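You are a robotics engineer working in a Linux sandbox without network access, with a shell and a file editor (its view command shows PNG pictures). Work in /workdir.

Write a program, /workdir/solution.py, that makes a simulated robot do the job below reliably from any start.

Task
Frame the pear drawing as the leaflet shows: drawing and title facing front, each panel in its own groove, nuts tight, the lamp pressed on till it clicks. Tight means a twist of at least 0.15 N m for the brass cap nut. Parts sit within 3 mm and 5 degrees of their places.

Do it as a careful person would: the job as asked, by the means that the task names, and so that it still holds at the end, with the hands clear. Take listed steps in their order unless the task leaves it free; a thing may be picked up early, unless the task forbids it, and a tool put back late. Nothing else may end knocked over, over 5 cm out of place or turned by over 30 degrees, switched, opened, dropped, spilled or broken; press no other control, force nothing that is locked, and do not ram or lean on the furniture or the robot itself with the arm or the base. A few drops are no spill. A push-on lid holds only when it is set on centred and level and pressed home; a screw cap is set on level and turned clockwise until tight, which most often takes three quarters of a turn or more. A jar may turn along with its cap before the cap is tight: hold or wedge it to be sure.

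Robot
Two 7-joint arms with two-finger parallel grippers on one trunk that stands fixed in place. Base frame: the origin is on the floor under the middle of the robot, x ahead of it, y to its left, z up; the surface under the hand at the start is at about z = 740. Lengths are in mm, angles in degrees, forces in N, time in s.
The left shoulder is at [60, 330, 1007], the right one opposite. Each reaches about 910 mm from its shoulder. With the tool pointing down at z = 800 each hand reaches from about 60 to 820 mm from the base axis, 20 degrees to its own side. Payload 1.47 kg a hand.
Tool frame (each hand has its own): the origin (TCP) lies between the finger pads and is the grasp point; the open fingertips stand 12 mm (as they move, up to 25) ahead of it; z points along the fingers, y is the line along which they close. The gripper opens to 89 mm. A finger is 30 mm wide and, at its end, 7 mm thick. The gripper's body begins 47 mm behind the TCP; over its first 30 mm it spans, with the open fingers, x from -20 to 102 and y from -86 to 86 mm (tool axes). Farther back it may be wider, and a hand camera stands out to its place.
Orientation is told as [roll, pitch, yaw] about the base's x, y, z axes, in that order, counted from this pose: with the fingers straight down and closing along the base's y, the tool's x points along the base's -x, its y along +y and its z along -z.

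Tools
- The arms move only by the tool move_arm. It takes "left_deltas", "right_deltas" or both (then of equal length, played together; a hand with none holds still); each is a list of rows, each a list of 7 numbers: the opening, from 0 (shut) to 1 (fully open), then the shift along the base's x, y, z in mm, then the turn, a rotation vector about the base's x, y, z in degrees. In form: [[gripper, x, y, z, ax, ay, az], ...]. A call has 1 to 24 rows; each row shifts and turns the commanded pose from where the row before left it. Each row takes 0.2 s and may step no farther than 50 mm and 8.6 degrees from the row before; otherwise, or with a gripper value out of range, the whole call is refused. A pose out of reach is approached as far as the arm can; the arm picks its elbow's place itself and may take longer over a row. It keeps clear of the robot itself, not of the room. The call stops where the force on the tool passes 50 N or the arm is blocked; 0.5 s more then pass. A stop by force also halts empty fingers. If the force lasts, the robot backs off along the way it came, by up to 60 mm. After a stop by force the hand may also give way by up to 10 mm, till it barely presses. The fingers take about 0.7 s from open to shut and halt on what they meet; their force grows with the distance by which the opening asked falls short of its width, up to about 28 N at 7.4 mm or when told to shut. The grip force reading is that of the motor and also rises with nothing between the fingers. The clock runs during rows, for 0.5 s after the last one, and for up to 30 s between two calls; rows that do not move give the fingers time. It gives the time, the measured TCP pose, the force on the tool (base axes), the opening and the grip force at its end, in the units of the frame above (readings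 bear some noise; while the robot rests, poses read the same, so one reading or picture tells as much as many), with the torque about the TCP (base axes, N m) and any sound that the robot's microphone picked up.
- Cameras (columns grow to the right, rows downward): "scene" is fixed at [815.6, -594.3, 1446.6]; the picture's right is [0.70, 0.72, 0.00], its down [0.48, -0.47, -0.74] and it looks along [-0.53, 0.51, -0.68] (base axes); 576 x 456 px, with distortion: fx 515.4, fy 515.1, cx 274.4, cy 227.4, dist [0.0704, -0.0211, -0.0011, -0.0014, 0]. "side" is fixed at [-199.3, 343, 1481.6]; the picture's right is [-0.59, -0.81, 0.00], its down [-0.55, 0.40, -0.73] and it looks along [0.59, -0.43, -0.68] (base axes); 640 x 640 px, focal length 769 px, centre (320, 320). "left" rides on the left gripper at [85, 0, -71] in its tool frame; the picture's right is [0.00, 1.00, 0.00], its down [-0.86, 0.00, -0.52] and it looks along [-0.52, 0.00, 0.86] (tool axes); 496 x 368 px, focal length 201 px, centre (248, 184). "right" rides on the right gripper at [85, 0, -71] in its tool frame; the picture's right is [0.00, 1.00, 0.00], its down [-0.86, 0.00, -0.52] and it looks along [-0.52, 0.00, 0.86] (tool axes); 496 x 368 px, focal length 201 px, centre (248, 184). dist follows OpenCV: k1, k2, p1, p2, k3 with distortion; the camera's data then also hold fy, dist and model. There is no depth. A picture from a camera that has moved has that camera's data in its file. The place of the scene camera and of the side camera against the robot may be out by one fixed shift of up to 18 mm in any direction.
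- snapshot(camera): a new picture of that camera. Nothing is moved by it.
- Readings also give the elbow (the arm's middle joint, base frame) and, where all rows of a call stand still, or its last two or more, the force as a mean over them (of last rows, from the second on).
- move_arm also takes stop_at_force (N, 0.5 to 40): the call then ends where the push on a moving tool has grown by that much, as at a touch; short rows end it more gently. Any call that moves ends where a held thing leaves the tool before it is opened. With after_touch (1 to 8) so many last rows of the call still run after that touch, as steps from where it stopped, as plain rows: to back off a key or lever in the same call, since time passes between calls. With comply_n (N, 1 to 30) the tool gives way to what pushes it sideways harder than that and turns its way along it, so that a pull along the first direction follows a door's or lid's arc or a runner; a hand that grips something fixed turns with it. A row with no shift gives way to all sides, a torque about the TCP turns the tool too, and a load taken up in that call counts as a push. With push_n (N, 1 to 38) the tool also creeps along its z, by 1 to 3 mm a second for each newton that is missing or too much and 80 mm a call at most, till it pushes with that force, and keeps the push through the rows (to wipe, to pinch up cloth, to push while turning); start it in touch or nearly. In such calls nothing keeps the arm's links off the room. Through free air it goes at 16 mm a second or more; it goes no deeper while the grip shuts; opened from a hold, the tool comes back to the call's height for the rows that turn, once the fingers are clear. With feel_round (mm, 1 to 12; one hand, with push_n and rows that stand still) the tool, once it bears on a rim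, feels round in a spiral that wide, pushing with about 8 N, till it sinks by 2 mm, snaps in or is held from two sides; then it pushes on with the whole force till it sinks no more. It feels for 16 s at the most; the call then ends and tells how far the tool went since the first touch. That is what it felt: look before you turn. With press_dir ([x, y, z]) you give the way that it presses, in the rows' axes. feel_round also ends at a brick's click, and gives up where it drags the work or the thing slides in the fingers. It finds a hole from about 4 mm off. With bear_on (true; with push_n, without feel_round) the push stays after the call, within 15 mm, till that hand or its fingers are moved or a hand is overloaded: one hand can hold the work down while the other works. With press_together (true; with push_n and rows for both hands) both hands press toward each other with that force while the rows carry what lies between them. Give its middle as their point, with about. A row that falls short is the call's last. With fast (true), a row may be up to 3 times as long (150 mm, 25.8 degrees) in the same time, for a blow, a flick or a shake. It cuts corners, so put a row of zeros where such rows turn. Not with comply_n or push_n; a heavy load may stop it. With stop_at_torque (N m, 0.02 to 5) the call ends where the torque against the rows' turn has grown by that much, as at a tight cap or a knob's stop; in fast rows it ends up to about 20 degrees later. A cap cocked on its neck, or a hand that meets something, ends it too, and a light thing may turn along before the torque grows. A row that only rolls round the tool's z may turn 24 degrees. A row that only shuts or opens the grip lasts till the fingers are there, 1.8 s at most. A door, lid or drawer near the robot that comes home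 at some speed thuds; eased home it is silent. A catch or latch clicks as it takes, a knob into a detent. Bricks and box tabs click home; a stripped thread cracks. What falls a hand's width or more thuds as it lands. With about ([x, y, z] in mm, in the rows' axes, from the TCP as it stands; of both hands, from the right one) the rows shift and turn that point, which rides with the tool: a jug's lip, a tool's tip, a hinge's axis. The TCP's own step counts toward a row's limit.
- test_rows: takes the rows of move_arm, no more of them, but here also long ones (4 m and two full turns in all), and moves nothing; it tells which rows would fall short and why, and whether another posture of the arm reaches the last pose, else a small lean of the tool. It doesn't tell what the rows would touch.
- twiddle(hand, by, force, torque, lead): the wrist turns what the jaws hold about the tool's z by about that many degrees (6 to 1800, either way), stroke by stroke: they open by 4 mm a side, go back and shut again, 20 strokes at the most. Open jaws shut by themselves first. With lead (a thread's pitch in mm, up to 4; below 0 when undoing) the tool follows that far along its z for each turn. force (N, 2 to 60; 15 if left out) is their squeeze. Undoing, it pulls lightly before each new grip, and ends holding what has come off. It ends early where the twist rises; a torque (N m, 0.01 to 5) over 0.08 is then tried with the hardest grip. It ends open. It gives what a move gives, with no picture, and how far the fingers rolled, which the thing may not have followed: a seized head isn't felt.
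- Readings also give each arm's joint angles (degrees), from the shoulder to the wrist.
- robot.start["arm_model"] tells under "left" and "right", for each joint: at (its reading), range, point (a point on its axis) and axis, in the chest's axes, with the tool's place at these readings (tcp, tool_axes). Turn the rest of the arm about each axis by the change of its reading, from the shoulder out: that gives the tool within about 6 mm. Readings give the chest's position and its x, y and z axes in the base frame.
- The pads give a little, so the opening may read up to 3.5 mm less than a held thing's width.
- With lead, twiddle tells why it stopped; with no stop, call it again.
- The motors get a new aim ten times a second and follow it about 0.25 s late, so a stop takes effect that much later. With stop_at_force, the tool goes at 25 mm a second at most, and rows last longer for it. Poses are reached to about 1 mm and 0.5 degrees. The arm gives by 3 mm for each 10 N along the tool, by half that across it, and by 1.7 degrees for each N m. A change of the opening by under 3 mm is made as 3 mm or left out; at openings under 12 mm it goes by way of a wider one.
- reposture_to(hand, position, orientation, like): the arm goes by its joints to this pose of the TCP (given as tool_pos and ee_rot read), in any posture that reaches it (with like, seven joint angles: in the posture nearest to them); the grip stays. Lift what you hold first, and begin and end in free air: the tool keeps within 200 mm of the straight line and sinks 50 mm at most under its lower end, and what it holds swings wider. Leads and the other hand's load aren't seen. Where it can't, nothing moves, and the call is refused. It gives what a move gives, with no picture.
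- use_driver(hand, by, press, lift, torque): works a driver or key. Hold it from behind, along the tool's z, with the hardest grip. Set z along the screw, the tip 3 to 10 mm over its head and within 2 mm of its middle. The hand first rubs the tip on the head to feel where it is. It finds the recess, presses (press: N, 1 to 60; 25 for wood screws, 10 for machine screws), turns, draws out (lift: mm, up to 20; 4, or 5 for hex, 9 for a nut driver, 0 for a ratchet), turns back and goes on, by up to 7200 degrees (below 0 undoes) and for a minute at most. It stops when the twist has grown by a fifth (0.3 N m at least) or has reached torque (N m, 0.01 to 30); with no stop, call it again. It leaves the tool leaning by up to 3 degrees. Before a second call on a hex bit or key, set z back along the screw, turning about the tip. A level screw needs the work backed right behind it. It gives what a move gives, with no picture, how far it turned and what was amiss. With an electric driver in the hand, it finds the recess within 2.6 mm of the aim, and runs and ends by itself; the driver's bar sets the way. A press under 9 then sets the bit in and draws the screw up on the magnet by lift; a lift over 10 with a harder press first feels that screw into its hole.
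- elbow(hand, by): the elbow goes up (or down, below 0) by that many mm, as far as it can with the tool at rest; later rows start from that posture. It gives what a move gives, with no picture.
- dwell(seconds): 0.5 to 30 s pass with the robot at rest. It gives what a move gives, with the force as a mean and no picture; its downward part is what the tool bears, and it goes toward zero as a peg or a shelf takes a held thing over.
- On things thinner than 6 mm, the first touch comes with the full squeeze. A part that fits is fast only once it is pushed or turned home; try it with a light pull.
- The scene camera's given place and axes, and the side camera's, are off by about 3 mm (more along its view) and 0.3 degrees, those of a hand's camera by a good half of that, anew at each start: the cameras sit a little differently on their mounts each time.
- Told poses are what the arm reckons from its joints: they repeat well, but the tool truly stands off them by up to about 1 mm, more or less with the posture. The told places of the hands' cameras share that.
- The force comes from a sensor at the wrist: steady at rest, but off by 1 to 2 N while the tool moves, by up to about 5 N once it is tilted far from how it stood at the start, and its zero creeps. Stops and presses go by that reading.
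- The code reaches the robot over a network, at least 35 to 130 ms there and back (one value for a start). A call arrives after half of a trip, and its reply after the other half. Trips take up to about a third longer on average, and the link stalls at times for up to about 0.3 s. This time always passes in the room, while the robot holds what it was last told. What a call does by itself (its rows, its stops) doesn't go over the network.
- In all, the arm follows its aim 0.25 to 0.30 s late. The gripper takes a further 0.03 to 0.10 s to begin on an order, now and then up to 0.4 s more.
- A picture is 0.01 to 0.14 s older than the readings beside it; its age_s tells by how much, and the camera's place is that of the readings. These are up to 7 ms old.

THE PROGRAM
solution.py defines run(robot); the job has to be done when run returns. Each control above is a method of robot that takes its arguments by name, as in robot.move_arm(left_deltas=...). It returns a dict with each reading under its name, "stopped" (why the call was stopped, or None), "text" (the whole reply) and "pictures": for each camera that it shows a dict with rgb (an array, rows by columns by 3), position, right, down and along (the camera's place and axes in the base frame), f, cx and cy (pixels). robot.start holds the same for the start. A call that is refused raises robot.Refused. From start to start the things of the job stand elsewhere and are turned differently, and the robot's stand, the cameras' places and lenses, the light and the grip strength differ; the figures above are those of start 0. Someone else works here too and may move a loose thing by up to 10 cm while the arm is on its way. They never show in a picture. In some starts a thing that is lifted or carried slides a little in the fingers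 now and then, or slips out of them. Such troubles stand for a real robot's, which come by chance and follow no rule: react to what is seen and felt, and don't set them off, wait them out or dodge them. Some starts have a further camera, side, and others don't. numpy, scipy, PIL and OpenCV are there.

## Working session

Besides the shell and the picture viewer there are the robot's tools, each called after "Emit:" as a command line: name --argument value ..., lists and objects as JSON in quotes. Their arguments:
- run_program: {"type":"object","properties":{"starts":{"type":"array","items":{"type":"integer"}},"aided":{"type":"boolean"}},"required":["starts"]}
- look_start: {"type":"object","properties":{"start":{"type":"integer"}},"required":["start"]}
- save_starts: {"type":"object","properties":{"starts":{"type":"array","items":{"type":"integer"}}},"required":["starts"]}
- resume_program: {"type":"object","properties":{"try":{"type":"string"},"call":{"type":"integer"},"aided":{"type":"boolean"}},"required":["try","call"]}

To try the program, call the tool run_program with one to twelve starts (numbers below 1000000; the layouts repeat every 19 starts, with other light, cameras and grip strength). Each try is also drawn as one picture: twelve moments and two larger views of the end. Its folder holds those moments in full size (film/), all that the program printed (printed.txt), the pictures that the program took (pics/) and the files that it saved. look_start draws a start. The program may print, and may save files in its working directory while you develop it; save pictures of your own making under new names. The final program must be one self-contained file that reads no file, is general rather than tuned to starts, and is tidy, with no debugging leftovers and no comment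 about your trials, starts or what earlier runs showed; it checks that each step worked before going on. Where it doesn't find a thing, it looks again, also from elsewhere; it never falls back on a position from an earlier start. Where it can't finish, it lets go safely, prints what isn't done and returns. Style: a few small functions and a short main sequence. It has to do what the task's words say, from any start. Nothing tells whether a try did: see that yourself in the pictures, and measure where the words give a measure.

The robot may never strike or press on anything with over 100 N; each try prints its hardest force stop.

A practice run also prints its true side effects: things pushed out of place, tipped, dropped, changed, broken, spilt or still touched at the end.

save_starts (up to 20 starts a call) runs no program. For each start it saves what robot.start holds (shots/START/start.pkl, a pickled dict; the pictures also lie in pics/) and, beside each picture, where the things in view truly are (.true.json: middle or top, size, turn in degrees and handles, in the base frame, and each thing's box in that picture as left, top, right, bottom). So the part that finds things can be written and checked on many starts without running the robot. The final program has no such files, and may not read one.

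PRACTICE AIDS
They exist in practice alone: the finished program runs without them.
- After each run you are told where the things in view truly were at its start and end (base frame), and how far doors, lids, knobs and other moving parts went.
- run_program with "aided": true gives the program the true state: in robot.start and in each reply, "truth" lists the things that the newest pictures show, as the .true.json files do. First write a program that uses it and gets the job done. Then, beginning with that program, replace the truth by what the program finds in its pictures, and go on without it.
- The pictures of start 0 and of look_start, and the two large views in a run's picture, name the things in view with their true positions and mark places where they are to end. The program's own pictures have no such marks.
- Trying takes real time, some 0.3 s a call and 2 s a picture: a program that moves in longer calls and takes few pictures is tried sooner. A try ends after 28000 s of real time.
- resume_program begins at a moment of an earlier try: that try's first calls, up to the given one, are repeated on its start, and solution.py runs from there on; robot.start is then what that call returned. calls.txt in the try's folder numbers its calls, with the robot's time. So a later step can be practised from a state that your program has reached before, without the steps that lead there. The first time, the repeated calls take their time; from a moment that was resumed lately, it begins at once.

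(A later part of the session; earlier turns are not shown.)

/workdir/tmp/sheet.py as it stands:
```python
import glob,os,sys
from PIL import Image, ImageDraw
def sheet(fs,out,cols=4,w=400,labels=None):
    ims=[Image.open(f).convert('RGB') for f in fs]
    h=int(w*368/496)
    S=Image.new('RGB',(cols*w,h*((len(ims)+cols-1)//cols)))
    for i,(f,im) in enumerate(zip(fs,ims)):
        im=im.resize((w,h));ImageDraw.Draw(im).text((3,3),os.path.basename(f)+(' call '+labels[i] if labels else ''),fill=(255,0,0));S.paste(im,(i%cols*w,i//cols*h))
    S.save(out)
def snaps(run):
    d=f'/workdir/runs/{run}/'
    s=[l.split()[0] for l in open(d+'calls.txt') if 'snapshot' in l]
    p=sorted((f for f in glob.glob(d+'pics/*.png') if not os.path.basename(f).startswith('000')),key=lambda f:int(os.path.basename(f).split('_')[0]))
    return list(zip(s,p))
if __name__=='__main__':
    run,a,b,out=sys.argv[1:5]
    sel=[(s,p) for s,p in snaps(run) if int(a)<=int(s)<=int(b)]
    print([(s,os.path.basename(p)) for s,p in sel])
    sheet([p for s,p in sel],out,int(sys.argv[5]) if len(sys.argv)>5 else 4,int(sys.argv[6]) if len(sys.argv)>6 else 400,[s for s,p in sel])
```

```bash
cd /workdir && sed -n 1072,1280p solution.py
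```

```text
class Scene:
    """What is known of the things on the table."""

    def __init__(self):
        self.board, self.rack, self.last_seen, self.known, self.clicked = None, {}, {}, False, False
        self.plinth, self.holders = Thing("plinth", PLINTH), Thing("holders", HOLDERS)
        self.leaflet = Thing("leaflet", LEAFLET)
        self.parts = [Thing(name, shape) for name, shape in PARTS]

    def loose(self):
        return [part for part in self.parts if not part.seat and part.pose is not None]

    def fixed(self):
        return self.frame() + [self.holders]

    def frame(self):
        """The plinth and what is seated on it."""
        return [self.plinth] + [part for part in self.parts if part.seat]

    def empty(self):
        """The seats that are still to be filled, in the leaflet's order."""
        return [seat for seat in SEATS if all(part.seat is not seat for part in self.parts)]

    def others(self, *but):
        """The boxes of all things but these."""
        return boxes_of(thing for thing in self.fixed() + self.loose() + [self.leaflet] if thing not in but)

    def boxes(self, *but):
        """All that an arm has to keep clear of; before a survey that is all the space low over the table."""
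        unknown = NO_BOXES if self.known else [box((170, 1200), 2000, (700, 1020))]
        if self.board is None:
            return np.array(unknown)
        return np.vstack([unknown, self.board @ np.vstack([[TABLE], MAT.boxes, WALLS]), self.others(*but)])

    def floor(self, points):
        """The height of the table, the mat or a holder's bottom under each point."""
        level = apply(inv(self.board), points) * (1, 1, 0)
        return self.board[2, 3] - 6 * ~within(level - Z, MAT.boxes) + 4 * within(level + Z, HOLDERS.boxes)

    def find(self, views):
        """Finds the plinth, the leaflet and the loose parts, first where they last were; those that don't show get no pose."""
        if not self.known:
            self.plinth.pose = self.holders.pose = self.board = calibrate(self.board, views)
        hints = {part: self.board @ HOMES[part.name] for part in self.parts if part.name in HOMES and not self.known}
        hints |= {part: part.pose for part in self.loose() if part.name not in PANELS}
        for thing in self.loose() + [self.leaflet]:
            thing.pose = None
        self.find_panels(views)
        self.find_plinth(views)
        self.leaflet.pose = find_leaflet(self.board, Evidence(views, self.fixed() + self.loose()))
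        evidence, floor = Evidence(views, self.fixed() + self.loose() + [self.leaflet]), self.board[2, 3] - 6
        for part, T in hints.items():
            merit, F = best_fit(part.shape, rolled(part.shape, T), evidence, floor, self.others(self.holders), (4, 2, 1.5))
            if merit > 0.3 if part.name in HOMES else merit > 0.9 and not shifted(part.shape, F, views, self.others()):
                part.pose = T if part.name in HOMES else self.settled(part.shape, F, views, self.others())
                evidence.explain(part)
        wanted = [part for part in self.parts if part.pose is None and part.name not in PANELS]
        rooms = np.mgrid[-230:330:6, -560:560:6, 0:130:6], np.mgrid[-50:30:6, -130:130:6, 132:280:6]
        grid = apply(self.board, np.hstack([room.reshape(3, -1) for room in rooms]).T)
        for colour in (WALNUT, BRASS):
            points = grid[evidence(grid, colour) > 0.3]
            points = points[~within(points, grown(self.leaflet.boxes[:1], 15))]  # it has pictures of the parts
            while shapes := {part.shape: part for part in wanted if part.pose is None and part.shape.colours[0] == colour}:
                options = [(*hunt(shape, evidence, points, floor, self.others()), part) for shape, part in shapes.items()]
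                merit, T, part = max(options, key=lambda option: option[0] + option[2].shape.size.max() / 600)
                if merit < 0.75:
                    break
                part.pose = self.settled(part.shape, T, views, self.others())
                evidence.explain(part)
        self.known = True
        self.last_seen |= hints | {part: part.pose for part in self.loose()}

    def find_plinth(self, views):
        """Finds the plinth anew, in case it was pushed; what is seated on it goes along."""
        before = self.plinth.pose
        around = np.array([before @ pose((x, y, 0), yaw * Z) for x in range(-100, 101, 5) for y in range(-100, 101, 5)
                           for yaw in range(-20, 21, 5)])
        rough = around[Evidence(views, [self.holders] + self.loose()).score(PLINTH, around).argmax()]
        options = []
        for T, liking in ((before, 0.1), (rough, 0)):
            blockers = np.vstack([boxes_of(self.loose()), T @ inv(before) @ boxes_of(self.frame()[1:])])
            T = fit_one(PLINTH, T, (4, 4, 1e-3, 1e-3, 1e-3, 2), views, blockers, (6, 4, 3, 2, 1.5))
            options.append((support(PLINTH, T, views, blockers) + liking, T))
        move = max(options, key=lambda option: option[0])[1] @ inv(before)
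        if norm(apply(move @ before, PLINTH.corners) - apply(before, PLINTH.corners)).max() > 2.5:
            for thing in self.frame():
                thing.pose = move @ thing.pose

    def frame_moved(self, T, views, least):
        """Whether under this share of the frame's edges show with the plinth at T, and hardly more than a little aside."""
        def hits(x, y):
            return np.concatenate([edge_hits(thing.shape, T @ pose((x, y, 0)) @ inv(self.plinth.pose) @ thing.pose, views,
                                             grown(self.others(thing), -0.3))
                                   for thing in self.frame() if thing.shape in (PLINTH, POST, LONG_RAIL)])

        here = hits(0, 0)
        return (len(here) > 150 and here.mean() < least
                and here.mean() < 1.5 * np.concatenate([hits(x, y) for x in (-9, 9) for y in (-9, 9)]).mean())

    def find_panels(self, views):
        """Finds the panels in the rack."""
        wanted = {part.name: part for part in self.parts if part.name in PANELS and not part.seat}
        slots = [self.board @ pose((x, 285, 4)) for x in RACK_SLOTS]
        if len(wanted) == len(slots):
            self.rack = dict(zip(rack_order(views, slots, PANELS), slots))
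        jobs = [(part.shape, self.rack[name], (1, 2, 0.3, 0.1, 2, 0.5), self.rack[name]) for name, part in wanted.items()]
        for part, T in zip(wanted.values(), fit(jobs, views, self.others(), (4, 3, 2, 1.5)) if jobs else ()):
            part.pose = T

    def settled(self, shape, T, views, blockers):
        """The pose put right, where the thing lies flat on the mat or the table."""
        side = CUBE_TURNS[(T @ CUBE_TURNS)[:, 2, 2].argmax()]
        flat = aimed(apply(T, shape.middle), Z, (T @ side)[:3, 1]) @ inv(side) @ pose(-shape.middle)
        corners = apply(flat, shape.corners)
        drops = corners[:, 2].min() - self.floor(corners)
        flat = fit_one(shape, raised(flat, -drops.min()), (3, 3, 1e-3, 1e-3, 1e-3, 3), views, blockers, (3, 2, 1.5))
        needed = (0.92 if np.ptp(drops) else 0.75) * support(shape, T, views, blockers)
        return flat if abs(drops.min()) < 8 and support(shape, flat, views, blockers) > needed else T


def find_grooves(hands, post, views):
    """Turns the post's pose so that its grooves are where the pictures show them; looks closer where they don't tell.

    A post that is seated the wrong way round counts as loose again."""
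    turns, blockers = [post.pose, post.pose @ pose(turn=180 * Z)], hands[0].scene.others(post)
    for tries_left in (2, 1, 0):
        votes = [grooviness(T, views, blockers) for T in turns]
        if np.ptp(votes) > 0.4 or not tries_left:
            break
        ways = unit(RANDOM.normal(size=(400, 3)))
        squareness = np.abs(ways @ post.pose[:3, 1])
        ok = (squareness > 0.55) & (ways[:, 2] > 0.3) & ~hidden(post.middle + 200 * ways, post.middle, blockers)
        eyes, costs = post.middle + 200 * ways[ok][:40], -400 * squareness[ok][:40]
        views = list(filter(None, views + [look(hands, post.middle, eyes, costs)]))
    if votes[1] > votes[0] + 0.4 * bool(post.seat):
        post.pose, post.seat = turns[1], None


def nut_lie(board, lie, views, blockers):
    """Whether the nut at about this place stands, lies on its side or is upside down: its pose, after its merit."""
    best = 0
    for spread, turn, tilt in itertools.product((4, 2.5, 1), range(0, 360, 10), (0, 90, 180)):
        T = pose(RANDOM.normal(apply(lie, NUT.middle), spread), board[:3, :3])
        T = T @ pose(turn=turn * Z * (tilt == 90)) @ pose(turn=tilt * X) @ pose(-NUT.middle)
        T = fit_one(NUT, T, [4] * 3 + [0.01 + 3 * (tilt > 0)] * 3, views, blockers, (5, 3, 1.5))
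        merit = (support(NUT, T, views, blockers) + 0.15 * hollowness(T, views, blockers)
                 - within(apply(T, [NUT.middle]), blockers)[0])
        if merit > best:
            best, lie = merit, T
    return best, lie


def title_lie(before, lie, views, blockers):
    """Which way round the title at about this pose is: its pose, after its merit. If its letters don't show, it is as before."""
    fits = [fit_one(TITLE, T, [2] * 6, views, blockers) for T in (before, lie)]
    best = max(fits, key=lambda T: support(TITLE, T, views, blockers))
    flips = rolled(TITLE, best, (0, 180), (0, 180))
    return (support(TITLE, best, views, blockers),
            max(flips, key=lambda T: lettering(T, views, blockers) - norm(gap(before, T)[1]) / 900))


def find_lie(hands, part, before):
    """Finds from close by how a nut or the title lies, near where it was before; if it doesn't show, it gets no pose."""
    scene, shape, part.pose = hands[0].scene, part.shape, before
    middle, blockers, views = part.middle, scene.others(part), []
    for turn in (45, -45, -135, 135):
        eyes = np.array([off_from(middle, turn + by, up, far) for far in (165, 220) for up in (45, 70) for by in (0, -25, 25)])
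        views.append(look(hands, middle, eyes, 40 * np.arange(len(eyes)) + 1000 * hidden(eyes, middle, blockers)))
    views, part.pose = list(filter(None, views)), None
    around = middle + np.mgrid[-60:61:4, -60:61:4, -8:9:4].reshape(3, -1).T
    lie = hunt(shape, Evidence(views, scene.fixed() + scene.loose()), around, scene.floor([middle])[0], blockers)[1]
    if lie is not None:
        merit, lie = nut_lie(scene.board, lie, views, blockers) if shape is NUT else title_lie(before, lie, views, blockers)
        part.pose = scene.settled(shape, lie, views, blockers) if merit > 0.42 else None


def survey(hands):
    """Looks at the whole board from all round and finds what lies there."""
    scene, views = hands[0].scene, []
    if scene.board is None:
        for hand in hands:
            hand.move([raised(hand.pose, max(0, 1080 - hand.pose[2, 3]))])
        for ahead, hand in itertools.product((500, 650), hands):
            if scene.board is None:
                side = hand.arm.outward * Y
                views.append(look([hand], (ahead, 0, 746) + 130 * side, [(420, 0, 1270) + 260 * side], [0]))
                scene.board = find_board(list(filter(None, views))) if len(views) > 1 else None
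        if scene.board is None:
            raise Trouble("the parts board is not in sight")
    for x, y in ((-200, 330), (-200, -30), (-200, -470), (-30, -250), (130, -470), (130, -130), (130, 130), (0, 420)):
        x, y = (x, y) + scene.known * RANDOM.uniform(-50, 50, 2)
        eyes = apply(scene.board, [(x - back, y, 410 + up) for back in (0, 50, 100, 150) for up in (0, 40)])
        views.append(look(hands, apply(scene.board, (0.4 * x, 0.75 * y - 10, 0)), eyes, 40 * np.arange(len(eyes))))
    views = list(filter(None, views))
    scene.find(views)
    for part, T in scene.last_seen.items():
        if part.shape is POST and part in scene.loose():
            find_grooves(hands, part, views)
        elif part.shape in (NUT, TITLE) and not part.seat and part.name == scene.empty()[0].name:
            find_lie(hands, part, T)


# ---------------------------------------------------------------- choosing grasps

PLAY = 12  # how much wider than a part the fingers come to it
APPROACH = 60  # how far back along the fingers that way begins
PAD = np.array([(x, 0, z) for x in range(-14, 15, 2) for z in range(-35, 0, 2)])
REST, RACK = Seat("rest", (0, 0, 0), 0, "table", gap=1), Seat("rack", (0, 0, 0), 26, "table", gap=8)
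TURN_OVER = Seat("rest", (0, 0, 0), 4.5, "table", ALL_ROUND, gap=10.5)  # slanting fingers reach below a nut
```

```bash
cd /workdir && python tmp/sheet.py 055_start112 250 298 tmp/s112.png 4 480 >/dev/null; grep -n "" runs/055_start114/calls.txt | awk '$2>360 && $2<440' | cut -d: -f2- | tr '\n' ';'; sed -n 230,322p solution.py
```

```text
247 364.5 s move_arm;248 366.5 s move_arm;249 367.6 s move_arm;250 369.0 s move_arm;251 369.1 s test_rows;252 373.4 s move_arm;253 373.5 s test_rows;254 376.7 s move_arm;255 376.7 s snapshot;256 378.0 s move_arm;257 379.8 s move_arm;258 381.0 s move_arm;259 381.1 s snapshot;260 383.1 s move_arm;261 384.7 s move_arm;262 384.9 s test_rows;263 387.9 s move_arm;264 388.9 s move_arm;265 389.9 s move_arm;266 390.1 s test_rows;267 392.7 s move_arm;268 392.8 s snapshot;269 393.1 s test_rows;270 398.5 s move_arm;271 399.5 s move_arm;272 399.6 s test_rows;273 405.2 s move_arm;274 405.2 s snapshot;275 405.5 s test_rows;276 409.7 s move_arm;277 409.8 s snapshot;278 410.0 s test_rows;279 412.6 s move_arm;280 412.6 s snapshot;281 412.9 s test_rows;282 415.3 s move_arm;283 415.3 s snapshot;284 415.6 s test_rows;285 418.2 s move_arm;286 418.3 s snapshot;287 418.6 s test_rows;288 421.8 s move_arm;289 421.8 s snapshot;290 422.1 s test_rows;291 424.9 s move_arm;292 424.9 s snapshot;293 437.9 s move_arm;294 438.0 s test_rows;# ---------------------------------------------------------------- the kit's shapes

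WALNUT, BRASS, PAPER, BLUE, BROWN, GREEN = range(6)

# The plinth's frame (middle of its underside, x toward the back) is the frame of the whole board.
DOWELS = [turned(5, y, [(4, 22), (4, 31)]) for y in (-60, 60)]
PLINTH = Shape([box(90, 270, (0, 22))], rim(span(5, 28), span(106, 14), 22) + rim(span(5, 28), span(-106, 14), 22)
               + rim(span(-31, 4), 61, 22), DOWELS, [WALNUT, BRASS, BRASS])
MAT = Shape([box((-185, 115), 800, (-6, 0))], spacing=6)
TABLE = box((-500, 700), 1800, (-100, -6))  # with a margin all round
TABLE_EDGE = -225
WALLS = np.array([box(3000, (-800, -685), (0, 1500)), box((585, 700), 3000, (0, 1500)), box((100, 700), (700, 1200), (0, 250))])
RACK_SLOTS = (70, 25, -20, -65)
HOLDERS = Shape([box((-76, 81), span(285, 140), (0, 30)), box(span(-140, 20), span(290, 80), (0, 12)),
                 box(span(65, 49), span(-245, 116), (0, 19)), box(span(75, 28), span(-355, 28), (0, 30))])
LEAFLET = Shape([pose((-96, 0, 4), (0, 30, 0)) @ box((0, 2), 420, (0, 296)), box(194, 420, (0, 3))],
                colours=PAPER, spacing=8)

SHORT_RAIL = Shape([box(40, 189, (0, 16))], loop(circle(0, 60, 16, 4.3, 8)) + loop(circle(0, -60, 16, 4.3, 8)))
LONG_RAIL = Shape([box(40, 248, (0, 16)), box(18, 18, (16, 42))],
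                  loop(circle(0, 106, 16, 3.2, 8)) + loop(circle(0, -106, 16, 3.2, 8)), colours=[WALNUT, BRASS])
# A post stands on its tenon, with its grooves toward +y.
GROOVES = (11.25, 3.75, -3.75, -11.25)
POST = Shape([box(40, 22, (14, 179)), box(27.4, 13.4, (0, 14))], rounds=[turned(0, 0, [(2.5, 179), (2.5, 206)])],
             colours=[WALNUT, WALNUT, BRASS])
PANEL, PANE = [Shape([box(3, 200, (0, 148))], clear=clear) for clear in (False, True)]
DOME = [(11.8, 12), (8, 17), (3, 19.8)]
NUT = Shape([], rounds=[turned(0, 0, [(7.5, 0), (11.8, 3.5)] + DOME), turned(0, 0, DOME)], colours=BRASS, spacing=1.5,
            underside=[turned(0, 0, profile)
                       for profile in ([(11.8, 4)] + DOME, [(11.8, 4)], [(7, 0), (7, 4)], [(7, 0)], [(2.7, 0)])])
LAMP_ARM = Shape([box((-45, 6), 12, (37, 49)), box(8, 8, (0, 37)), box(span(-39, 6), 6, (49, 57))], colours=BRASS, spacing=1.5)
LAMP = Shape([box(22, 110, (0, 16))], colours=BRASS, spacing=2)
TITLE = Shape([box(3, 60, (0, 26))], colours=BRASS, spacing=1.5)

PANELS = ("backing board", "pear drawing", "window mount", "clear pane")
PARTS = [("short rail", SHORT_RAIL), ("post", POST), ("post", POST), ("long rail", LONG_RAIL), ("nut", NUT), ("nut", NUT),
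         ("lamp arm", LAMP_ARM), ("lamp", LAMP), ("title", TITLE)] + list(zip(PANELS, (PANEL, PANEL, PANEL, PANE)))
HOMES = {"lamp arm": pose((75, -355, 3)), "title": pose((-140, 290, 4))}
ALL_ROUND = range(0, 360, 30)


@dataclass(eq=False)
class Seat:
    """Where a part goes, in the plinth's frame."""
    name: str
    at: tuple
    depth: float  # how far the part goes in from where it would first meet a rim
    on: str  # what it goes into
    turns: tuple = (0,)  # the turns about z at which it fits
    gap: float = 0  # how far above the seat the fingers let go
    top: tuple = (0, 0, 0)  # where it is pressed, in its own frame
    hover: float = 25  # how far over the rim it is brought
    push: float = 10  # how hard it may meet a rim without turning in the fingers (N)
    felt: bool = False  # whether its slot is so narrow that the hand has to feel round for it
    lead: float = 0  # a panel goes in tilted, with one corner so far ahead of its middle
    sway: tuple = ((0, 0),)  # at these heights over the rim the part is held so far aside, along its y
    flat: tuple = None  # from the seat to a flat spot, where a small part is first stood to feel how it is held

    def places(self, plinth):
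        """The seat with each pose in which the part fits there."""
        return [(self, plinth @ pose(self.at, turn * Z)) for turn in self.turns]

    def over(self, goal):
        """Where the part is brought first; a panel a little off, so that the cameras see what will be behind its edges."""
        return pose(2 * self.lead * (Z - Y)) @ raised(goal, self.depth + self.hover)

    def poised(self, goal, height):
        """The part's pose for going in, with its lowest corner so high over the rim."""
        return raised(goal, self.depth + self.lead + height) @ pose(turn=-np.degrees(self.lead / 100) * X)


# In the leaflet's order.
SEATS = [Seat("short rail", (5, 0, 22), 10, "plinth", (0, 180), top=(0, 0, 16)),
         *[Seat("post", (5, y, 8), 16, "plinth", (turn,), top=(0, 0, 206), sway=((-2.5, 0), (-0.5, -2.7)))
           for y, turn in ((-106.1, 0), (106.1, 180))],
         *[Seat(name, (5 + x, 0, 38), 149, "post", gap=41, top=(0, 0, 148), hover=36, push=5, lead=7,
                sway=((-3, 1.5), (2, -1.5))) for name, x in zip(PANELS, GROOVES)],
         Seat("long rail", (5, 0, 187), 27, "post", (0, 180), top=(0, 0, 42)),
         *[Seat("nut", (5, y, 203), 11, "post", ALL_ROUND, gap=6, push=4, flat=(0, -y / 3, 0))
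           for y in (-106, 106)],
         Seat("lamp arm", (5, 0, 203), 26, "long rail", top=(0, 0, 49)),
         Seat("lamp", (-34, 0, 252), 8, "lamp arm", (0, 180), gap=5, top=(0, 0, 16)),
         Seat("title", (-31, 0, 15), 7, "plinth", push=4, felt=True, flat=(-7.5, 0, 7))]


# ---------------------------------------------------------------- the hand's shape (tool frame)

FULL_OPENING = 88.7
CAMERA = aimed((85, 0, -71), (-0.515, 0, 0.857), (-0.857, 0, -0.515))
CAMERA_BOXES = np.array([box((68, 110), 36, (-112, -62)), box((36, 72), 18, (-140, -96))])


def fingertip(width):
```

View /workdir/tmp/s112.png

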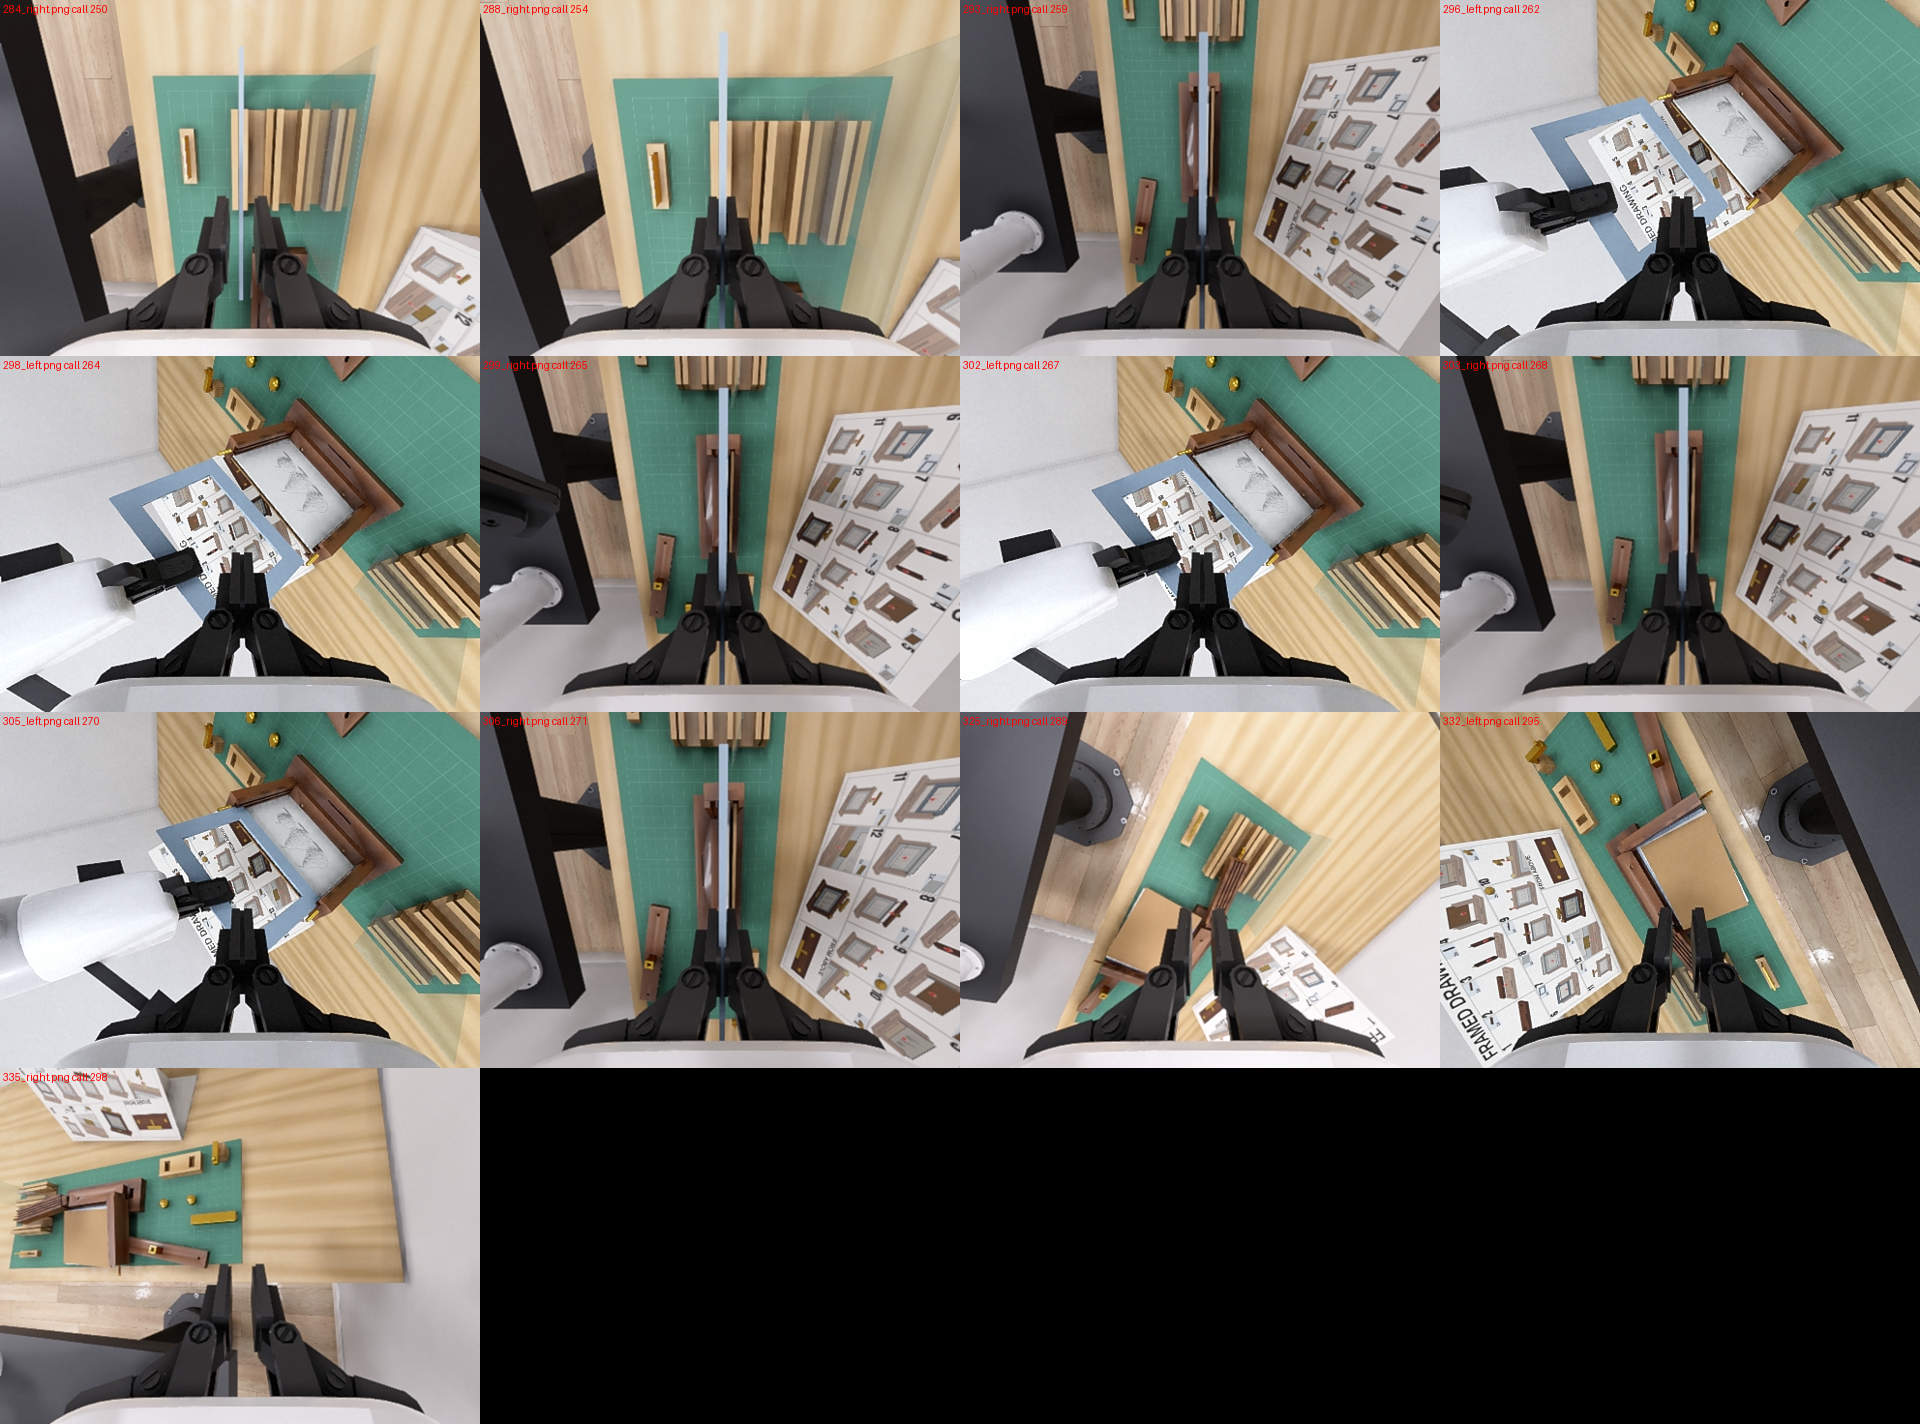

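```bash
cd /workdir && sed -n 322,690p solution.py
```

```text
def fingertip(width):
    """How far the fingertips stand ahead of the TCP."""
    return np.sqrt(55 ** 2 - (width / 2 - 9) ** 2) - 30


def gripper_boxes(width):
    w, tip = width / 2, fingertip(width)
    finger = [box(30, (w, w + 7), (tip - 38, tip)), box(18, (w + 7, w + 12), (tip - 38, tip - 7)),
              box(34, (w + 2, w + 23), (tip - 54, tip - 36)), box(30, (w + 5, w + 34), (tip - 68, tip - 52)),
              box(24, (w + 10, w / 2 + 64), (-92, tip - 66))]
    body = [box(54, 104, (-90, -47)), box(76, 104, (-150, -90)), box((-58, -30), 34, (-130, -88))]
    return np.concatenate([finger, np.diag([1, -1, 1, 1]) @ finger, body])


def hand_boxes(width):
    return np.concatenate([gripper_boxes(width), CAMERA_BOXES])


# ---------------------------------------------------------------- fitting shapes to pictures

def ramp(value, low, high):
    return np.clip((value - low) / (high - low), 0, 1)


def tints(image):
    """How much each pixel looks like each of the colours; the gripper's body tells what is white."""
    logs = np.log(image + 8)
    logs = logs - logs[..., 1:2]
    red, _, blue = np.moveaxis(logs - np.median(logs[-12:-2, 180:320], (0, 1)), -1, 0)
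    dark = np.log(178 / (image[..., 1] + 8))
    walnut = ramp(red + 0.6 * blue + 0.15 * dark, 0.06, 0.14) * ramp(red, 0.06, 0.14)
    brass = ramp(-blue - 1.2 * np.maximum(0, red - 0.1), 0.36, 0.5) * ramp(red, -0.2, -0.1)
    glint = 0.7 * ramp(image[..., :2].min(-1), 235, 248)
    paper = ramp(np.hypot(red, blue), 0.16, 0.1) * ramp(dark, 0.5, 0.3)
    brown = ramp(red, 0.12, 0.18) * ramp(blue, -0.15, -0.25)
    return np.dstack([walnut, np.maximum(brass, glint), paper, ramp(blue, 0.04, 0.1), brown,
                      ramp(red, -0.15, -0.3)]).astype(np.float32)


def slopes(image, line, tangent, reach=1):
    """How steeply the colour changes along lines of pixels; each is the mean of those that lie within reach beside it."""
    colour = np.mean([cv2.remap(image, (line + 1.2 * k * tangent).astype(np.float32), None, cv2.INTER_LINEAR,
                                borderMode=cv2.BORDER_REPLICATE) for k in range(-reach, reach + 1)], 0)
    return norm(colour[:, 2:] - colour[:, :-2]) / np.sqrt(colour[:, 1:-1].mean(2) / 100 + 0.1)


class View:
    """A picture of a hand's camera. Its pose is the told one, put right by the hand's mount.

    Its backdrop is an earlier picture from the same place: the edges in that one are not a panel's."""

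    def __init__(self, picture, hand, robot_boxes):
        axes = np.c_[picture["right"], picture["down"], picture["along"]]
        self.told = pose(picture["position"], Rotation.from_matrix(axes).as_matrix())
        self.hand, self.robot_boxes, self.backdrop = hand, robot_boxes, hand.backdrop
        self.f, self.centre = picture["f"], np.array([picture["cx"], picture["cy"]]) - 0.5
        self.image = cv2.GaussianBlur(picture["rgb"].astype(np.float32), (0, 0), 0.6)
        self.tints = tints(self.image)
        self.hue = 100 + 300 * np.log((self.image[..., :1] + 20) / (self.image[..., 1:2] + 20)) * np.float32([1, -1, 0])
        self.size = np.array(self.image.shape[1::-1])

    @property
    def pose(self):
        return self.told @ self.hand.mount

    @property
    def eye(self):
        return self.pose[:3, 3]

    def project(self, points):
        T = self.pose
        p = (points - T[:3, 3]) @ T[:3, :3]
        return self.centre + self.f * p[..., :2] / np.maximum(p[..., 2:], 1e-3)

    def inside(self, pixels):
        return ((pixels > 3) & (pixels < self.size - 4)).all(-1)

    def shows(self, points, blockers=NO_BOXES):
        return self.inside(self.project(points)) & ~hidden(points, self.eye, np.vstack([self.robot_boxes, blockers]))

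    def sample(self, image, points):
        """The image's values at these points."""
        column, row = np.moveaxis(np.clip(self.project(points) + 0.5, 0, self.size - 1).astype(int), -1, 0)
        return image[row, column]

    def depth(self, boxes):
        """For each pixel, how far ahead the nearest box lies (inf where there is none)."""
        pixels = np.stack(np.meshgrid(np.arange(0.5, self.size[0], 2), np.arange(0.5, self.size[1], 2)), -1).reshape(-1, 2)
        ahead = apply(self.pose, np.c_[(pixels - self.centre) / self.f * 100, np.full(len(pixels), 100)])
        coarse = 100 * first_hit(self.eye, ahead, boxes).reshape(self.size[::-1] // 2)
        return coarse.repeat(2, 0).repeat(2, 1)

    def edges(self, shape, T, blockers=NO_BOXES):
        """The shape's edge points that show here (base frame), their pixels, and the edges' normals.

        Edges that run close inside the silhouette are left out: the picture can't tell them from it."""
        points, along = shape.outline(apply(inv(T), self.eye))
        points, along = apply(T, points), along @ T[:3, :3].T
        ok = self.shows(points, blockers)
        points, along = points[ok], along[ok]
        rays = points - self.eye
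        aside = unit(np.cross(rays, along)) * norm(rays)[:, None] / self.f
        beside = points + np.reshape([0.2, -0.2, 2.2, -2.2], (4, 1, 1)) * aside
        covered = first_hit(self.eye, beside.reshape(-1, 3), T @ shape.blocks).reshape(2, 2, -1) < np.inf
        ok = covered[1].all(0) | ~covered[0].all(0)
        pixels = self.project(points[ok])
        tangent = unit(self.project(points[ok] + along[ok]) - pixels)
        return points[ok], pixels, tangent[:, ::-1] * (1, -1)

    def slopes(self, line, tangent, shape):
        """The slopes that may be this shape's; a clear thing mostly changes the hue of what is behind it."""
        if not self.backdrop or shape not in (PANEL, PANE):
            return slopes(self.hue if shape.clear else self.image, line, tangent)
        colour, hue = [np.maximum(0, slopes(now, line, tangent, 3) - 1.1 * slopes(then, line, tangent, 3))
                       for now, then in ((self.image, self.backdrop.image), (self.hue, self.backdrop.hue))]
        return 2.5 * np.sqrt(colour * hue) if shape.clear else colour

    def steps(self, pixels, normals, reach, shape):
        """How far along each normal the picture's nearest edge lies, and a weight for its contrast."""
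        if not len(pixels):
            return np.zeros(0), np.zeros(0)
        at = np.arange(-reach - 1.5, reach + 1.6, 0.5)
        slope = self.slopes(pixels[:, None] + at[:, None] * normals[:, None], normals[:, None, ::-1] * (1, -1), shape)
        before, here, after, at = slope[:, :-2], slope[:, 1:-1], slope[:, 2:], at[2:-2]
        peak = (here >= before) & (here >= after)
        best = np.arange(len(here)), np.argmax(peak * np.sqrt(here) * np.exp(-(at / reach) ** 2), 1)
        a, b, c = before[best], here[best], after[best]
        offset = at[best[1]] + np.clip(0.25 * (a - c) / np.minimum(a - 2 * b + c, -1e-6), -0.5, 0.5)
        return offset, peak[best] * np.clip((b - 3) / 10, 0, 1)

    def pull(self, points, normals):
        """How the pixels move along the normals as the points move (per mm, base axes)."""
        R = self.pose[:3, :3]
        p = (points - self.eye) @ R
        return self.f / p[:, 2:] * np.c_[normals, -(normals * p[:, :2]).sum(1) / p[:, 2]] @ R.T


def twist_rows(points, pull, frame):
    """The pulls per mm of shift and per degree of turn, in the axes of frame and about its origin."""
    R = frame[:3, :3]
    return np.c_[pull @ R, np.radians(np.cross(points - frame[:3, 3], pull) @ R)]


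def robust_step(rows, offsets, weights, reach, sigma, so_far):
    """The least-squares step that closes the offsets, outliers faded, with a prior of sigma on the total."""
    step, stiffness = np.zeros(rows.shape[1]), np.asarray(sigma, float) ** -2.0
    for spread in (0.8, 0.5, 0.35, 0.25, 0.25):
        w = weights / (1 + ((offsets - rows @ step) / (spread * reach)) ** 2) ** 2 / (0.6 * reach) ** 2
        step = np.linalg.solve(rows.T @ (rows * w[:, None]) + np.diag(stiffness),
                               rows.T @ (w * offsets) - stiffness * so_far)
    return step


def fit(jobs, views, blockers=NO_BOXES, reaches=(5, 3, 2, 1.5, 1.5), slack=0.1, mounts=False):
    """The poses at which the shapes' edges lie on those of the pictures.

    A job is (shape, pose, sigma, frame): sigma tells how far the shape may shift and turn in that frame.
    Each camera may stand off by slack; with mounts, how the cameras sit on the hands is found as well."""
    hands = list(dict.fromkeys(view.hand for view in views)) if mounts else []
    sigma = np.concatenate([job[2] for job in jobs] + [[1.5] * 3 + [0.2] * 3] * len(hands) + [[slack] * 3] * len(views))
    total, poses = np.zeros(len(sigma)), [job[1] for job in jobs]
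    for reach in reaches:
        for k, hand in enumerate(hands, len(jobs)):
            hand.mount = pose(*total[6 * k:6 * k + 6].reshape(2, 3))
        found = []
        for (j, (shape, _, _, frame)), (k, view) in itertools.product(enumerate(jobs), enumerate(views)):
            own = slice(len(sigma) - 3 * k - 3, len(sigma) - 3 * k)
            others = [T @ job[0].boxes for i, (job, T) in enumerate(zip(jobs, poses)) if i != j]
            before = grown(np.vstack([blockers] + others), -0.3)
            points, pixels, normals = view.edges(shape, pose(total[own]) @ poses[j], before)
            pull, rows = view.pull(points, normals), np.zeros((len(points), len(sigma)))
            rows[:, 6 * j:6 * j + 6], rows[:, own] = twist_rows(points, pull, frame), pull
            if mounts:
                mount = 6 * (len(jobs) + hands.index(view.hand))
                rows[:, mount:mount + 6] = -twist_rows(points, pull, view.pose)
            found.append((rows, *view.steps(pixels, normals, reach, shape)))
        total += robust_step(*map(np.concatenate, zip(*found)), reach, sigma, total)
        poses = [frame @ pose(*total[6 * j:6 * j + 6].reshape(2, 3)) @ inv(frame) @ T
                 for j, (_, T, _, frame) in enumerate(jobs)]
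    return poses


def fit_one(shape, T, sigma, views, blockers=NO_BOXES, reaches=(5, 3, 2, 1.5)):
    """As fit, for one shape that may shift and turn in the base's axes."""
    return fit([(shape, T, sigma, pose(apply(T, shape.middle)))], views, blockers, reaches)[0]


def edge_hits(shape, T, views, blockers):
    """For each of the shape's visible edge points, how well it lies on an edge of the pictures (0 to 1)."""
    steps = [view.steps(*view.edges(shape, T, blockers)[1:], 1.5, shape) for view in views]
    return np.concatenate([weight * np.exp(-(offset / 0.9) ** 2) for offset, weight in steps])


def support(shape, T, views, blockers=NO_BOXES):
    """The share of the shape's visible edge points that lie on an edge of the pictures."""
    hits = edge_hits(shape, T, views, blockers)
    return hits.sum() / (len(hits) + 10)


def shifted(shape, T, views, blockers):
    """Whether the pictures rather show the shape somewhere else along its length."""
    along = np.eye(3)[shape.size.argmax()]
    here, *there = [(edge_hits(shape, T @ pose(by * along), views, blockers) - 0.15).sum()
                    for by in (0, *range(-100, -9, 2), *range(10, 101, 2))]
    return shape is not NUT and max(there) > 1.2 * max(0, here) + 6


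# ---------------------------------------------------------------- finding shapes by their colours

CUBE_TURNS = np.array([pose(turn=R) for R in Rotation.create_group("O").as_matrix()])


class Evidence:
    """What the pictures say of a point: near 1 where all show the colour there, below 0 where they don't."""

    def __init__(self, views, known):
        self.views = views
        self.depths = [view.depth(view.robot_boxes) for view in views]
        self.maps = []
        sheets = boxes_of(thing for thing in known if thing.shape is LEAFLET)
        for view in views:
            glint = view.tints[..., PAPER] * (view.depth(sheets) == np.inf)
            doubt = np.maximum(glint, ramp(view.image[..., 1], 70, 45))[..., None]
            votes = (view.tints - 1.5 * (1 - view.tints) * (1 - doubt))[..., :4].copy()
            self.maps.append(cv2.GaussianBlur(cv2.dilate(cv2.medianBlur(votes, 3), None), (0, 0), 1))
        for thing in known:
            self.explain(thing)

    def explain(self, thing):
        """From now on the thing hides what is behind it, and its own colour counts for little."""
        for view, depth, votes in zip(self.views, self.depths, self.maps):
            for b, colour in zip(grown(thing.boxes, 2), thing.shape.colours):
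                own = view.depth([b])
                np.minimum(depth, own + 3, out=depth)
                np.minimum(votes[..., colour], 0.1, out=votes[..., colour], where=own < np.inf)

    def __call__(self, points, colours):
        total, count = np.zeros(points.shape[:-1]), 0.7
        for view, depth, votes in zip(self.views, self.depths, self.maps):
            T = view.pose.astype(np.float32)
            p = (points.astype(np.float32) - T[:3, 3]) @ T[:3, :3]
            scale = view.f / np.maximum(p[..., 2], 1)
            column, row = [np.clip(p[..., k] * scale + view.centre[k] + 0.5, 0, view.size[k] - 1).astype(int) for k in (0, 1)]
            shows = (column % (view.size[0] - 1) > 0) & (row % (view.size[1] - 1) > 0) & (p[..., 2] < depth[row, column])
            total, count = total + shows * votes[row, column, colours], count + shows
        return total / np.maximum(count, 3.5)

    def score(self, shape, poses):
        """How well the shape's colours show within it, and not beyond."""
        votes = self(apply(poses, np.vstack([shape.spots, shape.beyond])),
                     np.r_[shape.spot_colours, [shape.colours[0]] * len(shape.beyond)])
        return votes[..., :len(shape.spots)].mean(-1) - 0.3 * np.maximum(votes[..., len(shape.spots):], -0.5).mean(-1)


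def grooviness(T, views, blockers):
    """Up to 1 where a post's +y face shows grooves, below 0 where it shows none, 0 where it isn't seen."""
    across = np.arange(-15, 15, 1.25)
    marks = apply(T, [[(x, 11.5, z) for x in across] for z in range(25, 170, 10)])
    wave = np.exp(2j * np.pi * across / (GROOVES[0] - GROOVES[1])) * np.cos(np.pi * across / 30) ** 2 / 6
    total, weight = 0, 0.3
    for view in views:
        rays, shows = view.eye - marks[:, 12], view.shows(marks[:, 0], blockers) & view.shows(marks[:, -1], blockers)
        share = ramp(unit(rays) @ T[:3, 1] * view.f / norm(rays), 0.35, 0.6) * shows / len(marks)
        shade = np.log(8 + cv2.remap(view.image[..., 0], view.project(marks).astype(np.float32), None, cv2.INTER_LINEAR))
        total, weight = total + abs(share @ shade @ wave) - 0.03 * share.sum(), weight + share.sum()
    return min(1, 30 * total / weight)


def hollowness(T, views, blockers):
    """Above 0 where a nut's underside shows its dark hole, below 0 where it shows none, 0 where it isn't seen."""
    marks, total = apply(T, np.vstack([(0, 0, 0), circle(0, 0, 0, 5)])), 0
    for view in views:
        share = ramp(unit(marks[0] - view.eye) @ T[:3, 2], 0.2, 0.6) * view.shows(marks[:1], blockers)[0]
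        shade = np.log(8 + view.sample(view.image[..., 1], marks))
        total += share * (min(1, np.percentile(shade[1:], 25) - shade[0]) - 0.3)
    return total


def lettering(T, views, blockers):
    """Above 0 where the title's front shows its large letters along the top, below 0 where it shows none, 0 if unseen."""
    marks, total = apply(T, [[(-1.5, y, z) for y in range(-20, 21, 2)] for z in (19.5, 20.5, 21.5)]), 0
    for view in views:
        share = ramp(unit(marks[1, 10] - view.eye) @ T[:3, 0], 0.25, 0.6) * view.shows(marks[1], blockers).all()
        shade = np.log(8 + view.sample(view.image[..., 1], marks))
        total += share * (min(1, 12 * np.median(np.abs(np.diff(shade, 2)))) - 0.5)
    return total


def climb(score, poses, shift, turn, random):
    """The poses, made better by ever smaller random steps; the worse ones of each place are dropped on the way."""
    scores = score(poses)
    for size in np.geomspace(1, 0.15, 28):
        order = np.argsort(-scores)
        cells = (poses[order, :3, 3] // 50) @ (1, 100, 10000)
        crowd = np.tril(cells[:, None] == cells, -1).sum(1)
        keep = order[np.argsort(0.04 * crowd - scores[order])[:int(40 + 400 * size ** 3)]]
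        poses, scores = poses[keep], scores[keep]
        steps = random.normal(size=((2 if size > 0.5 else 8) * len(keep), 6))
        steps *= size * (random.random(steps.shape) < 0.4)
        moves = np.tile(np.eye(4), (len(steps), 1, 1))
        moves[:, :3, 3] = shift * steps[:, :3]
        moves[:, :3, :3] = Rotation.from_rotvec(turn * steps[:, 3:], degrees=True).as_matrix()
        tries = poses @ moves.reshape(-1, *poses.shape)
        tries, tried = np.vstack([poses[None], tries]), np.vstack([scores, score(tries)])
        best = tried.argmax(0), np.arange(len(poses))
        poses, scores = tries[best], tried[best]
    return poses[np.argsort(-scores)]


def distinct(poses, apart, most):
    """The first few of the poses that lie apart from each other."""
    kept = []
    for T in poses:
        if len(kept) < most and all(norm(T[:3, 3] - K[:3, 3]) > apart for K in kept):
            kept.append(T)
    return np.array(kept)


def likeliness(shape, poses, evidence, floor):
    """The evidence for each pose, with a liking for upright ones and none for those sunk into the table."""
    sunk = np.maximum(0, floor - apply(poses, shape.corners)[..., 2].min(-1))
    return evidence.score(shape, poses) - 0.03 * sunk + 0.12 * ramp(poses[..., 2, 2], 0.8, 0.95)


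def best_fit(shape, poses, evidence, floor, blockers, reaches):
    """The best of the fits that begin at these poses, and its merit: about 1 for a true one."""
    found = []
    for T in poses:
        T = fit_one(shape, T, [4] * 3 + [1e-3 if shape is NUT else 6] * 3, evidence.views, blockers, reaches)
        found.append((0.5 * likeliness(shape, T, evidence, floor) + support(shape, T, evidence.views, blockers), T))
    return max(found, key=lambda option: option[0])


def rolled(shape, T, rolls=(0, -24, -12, 12, 24), flips=(0,)):
    """The pose rolled about the shape's length and turned end for end; a nut is left as it is."""
    lengthwise, middle = np.eye(3)[shape.size.argmax()], pose(shape.middle)
    turns = [pose(turn=flip * np.roll(lengthwise, 1)) @ pose(turn=roll * lengthwise) for roll in rolls for flip in flips]
    return [T] if shape is NUT else T @ middle @ turns @ inv(middle)


def hunt(shape, evidence, points, floor, blockers):
    """The shape's best pose among the points of its colour, after its merit."""
    random, lengthwise = np.random.default_rng(0), np.eye(3)[shape.size.argmax()]
    votes = evidence(points, shape.colours[0]) * ~within(points, blockers)
    points, weights = points[votes > 0.3], votes[votes > 0.3] ** 2
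    if len(points) < 2:
        return 0, None
    first, second = points[random.choice(len(points), (2, 40000), p=weights / weights.sum())]
    near = np.abs(norm(second - first) / shape.size.max() - 0.6) < 0.35
    seeds, back = np.array([pose(p) for p in first[:300]]), pose(-shape.middle)
    if shape is not NUT and near.any():
        turns = CUBE_TURNS[np.abs(CUBE_TURNS[:, 2, :3] @ lengthwise) > 0.5]
        seeds = np.array([aimed((a + b) / 2, b - a, Z + 0.01) for a, b in zip(first[near][:1000], second[near])])
        seeds = (seeds[:, None] @ turns[random.integers(8, size=(len(seeds), 3))]).reshape(-1, 4, 4)
    rough = climb(lambda poses: likeliness(shape, poses @ back, evidence, floor), seeds,
                  shape.size.max() / 14 + 2, 18 * (shape is not NUT), random)
    merit, T = best_fit(shape, distinct(rough, 12, 7) @ back, evidence, floor, blockers, (5, 3, 1.5))
    for _ in range(2):
        guesses = rolled(shape, T, ALL_ROUND, (0, 180))
        before, (merit, T) = merit, best_fit(shape, guesses, evidence, floor, blockers, (4, 2, 1.5))
        if merit > max(1, before - 0.02) and merit < before + 0.1:
            break
    merit, T = best_fit(shape, rolled(shape, T), evidence, floor, blockers, (3, 2, 1.5))
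    return merit * ~within(apply(T, [shape.middle]), blockers)[0], T


# ---------------------------------------------------------------- arms

MAST = box((-160, 0), 150, (0, 2000))  # the robot's own, between the arms
```

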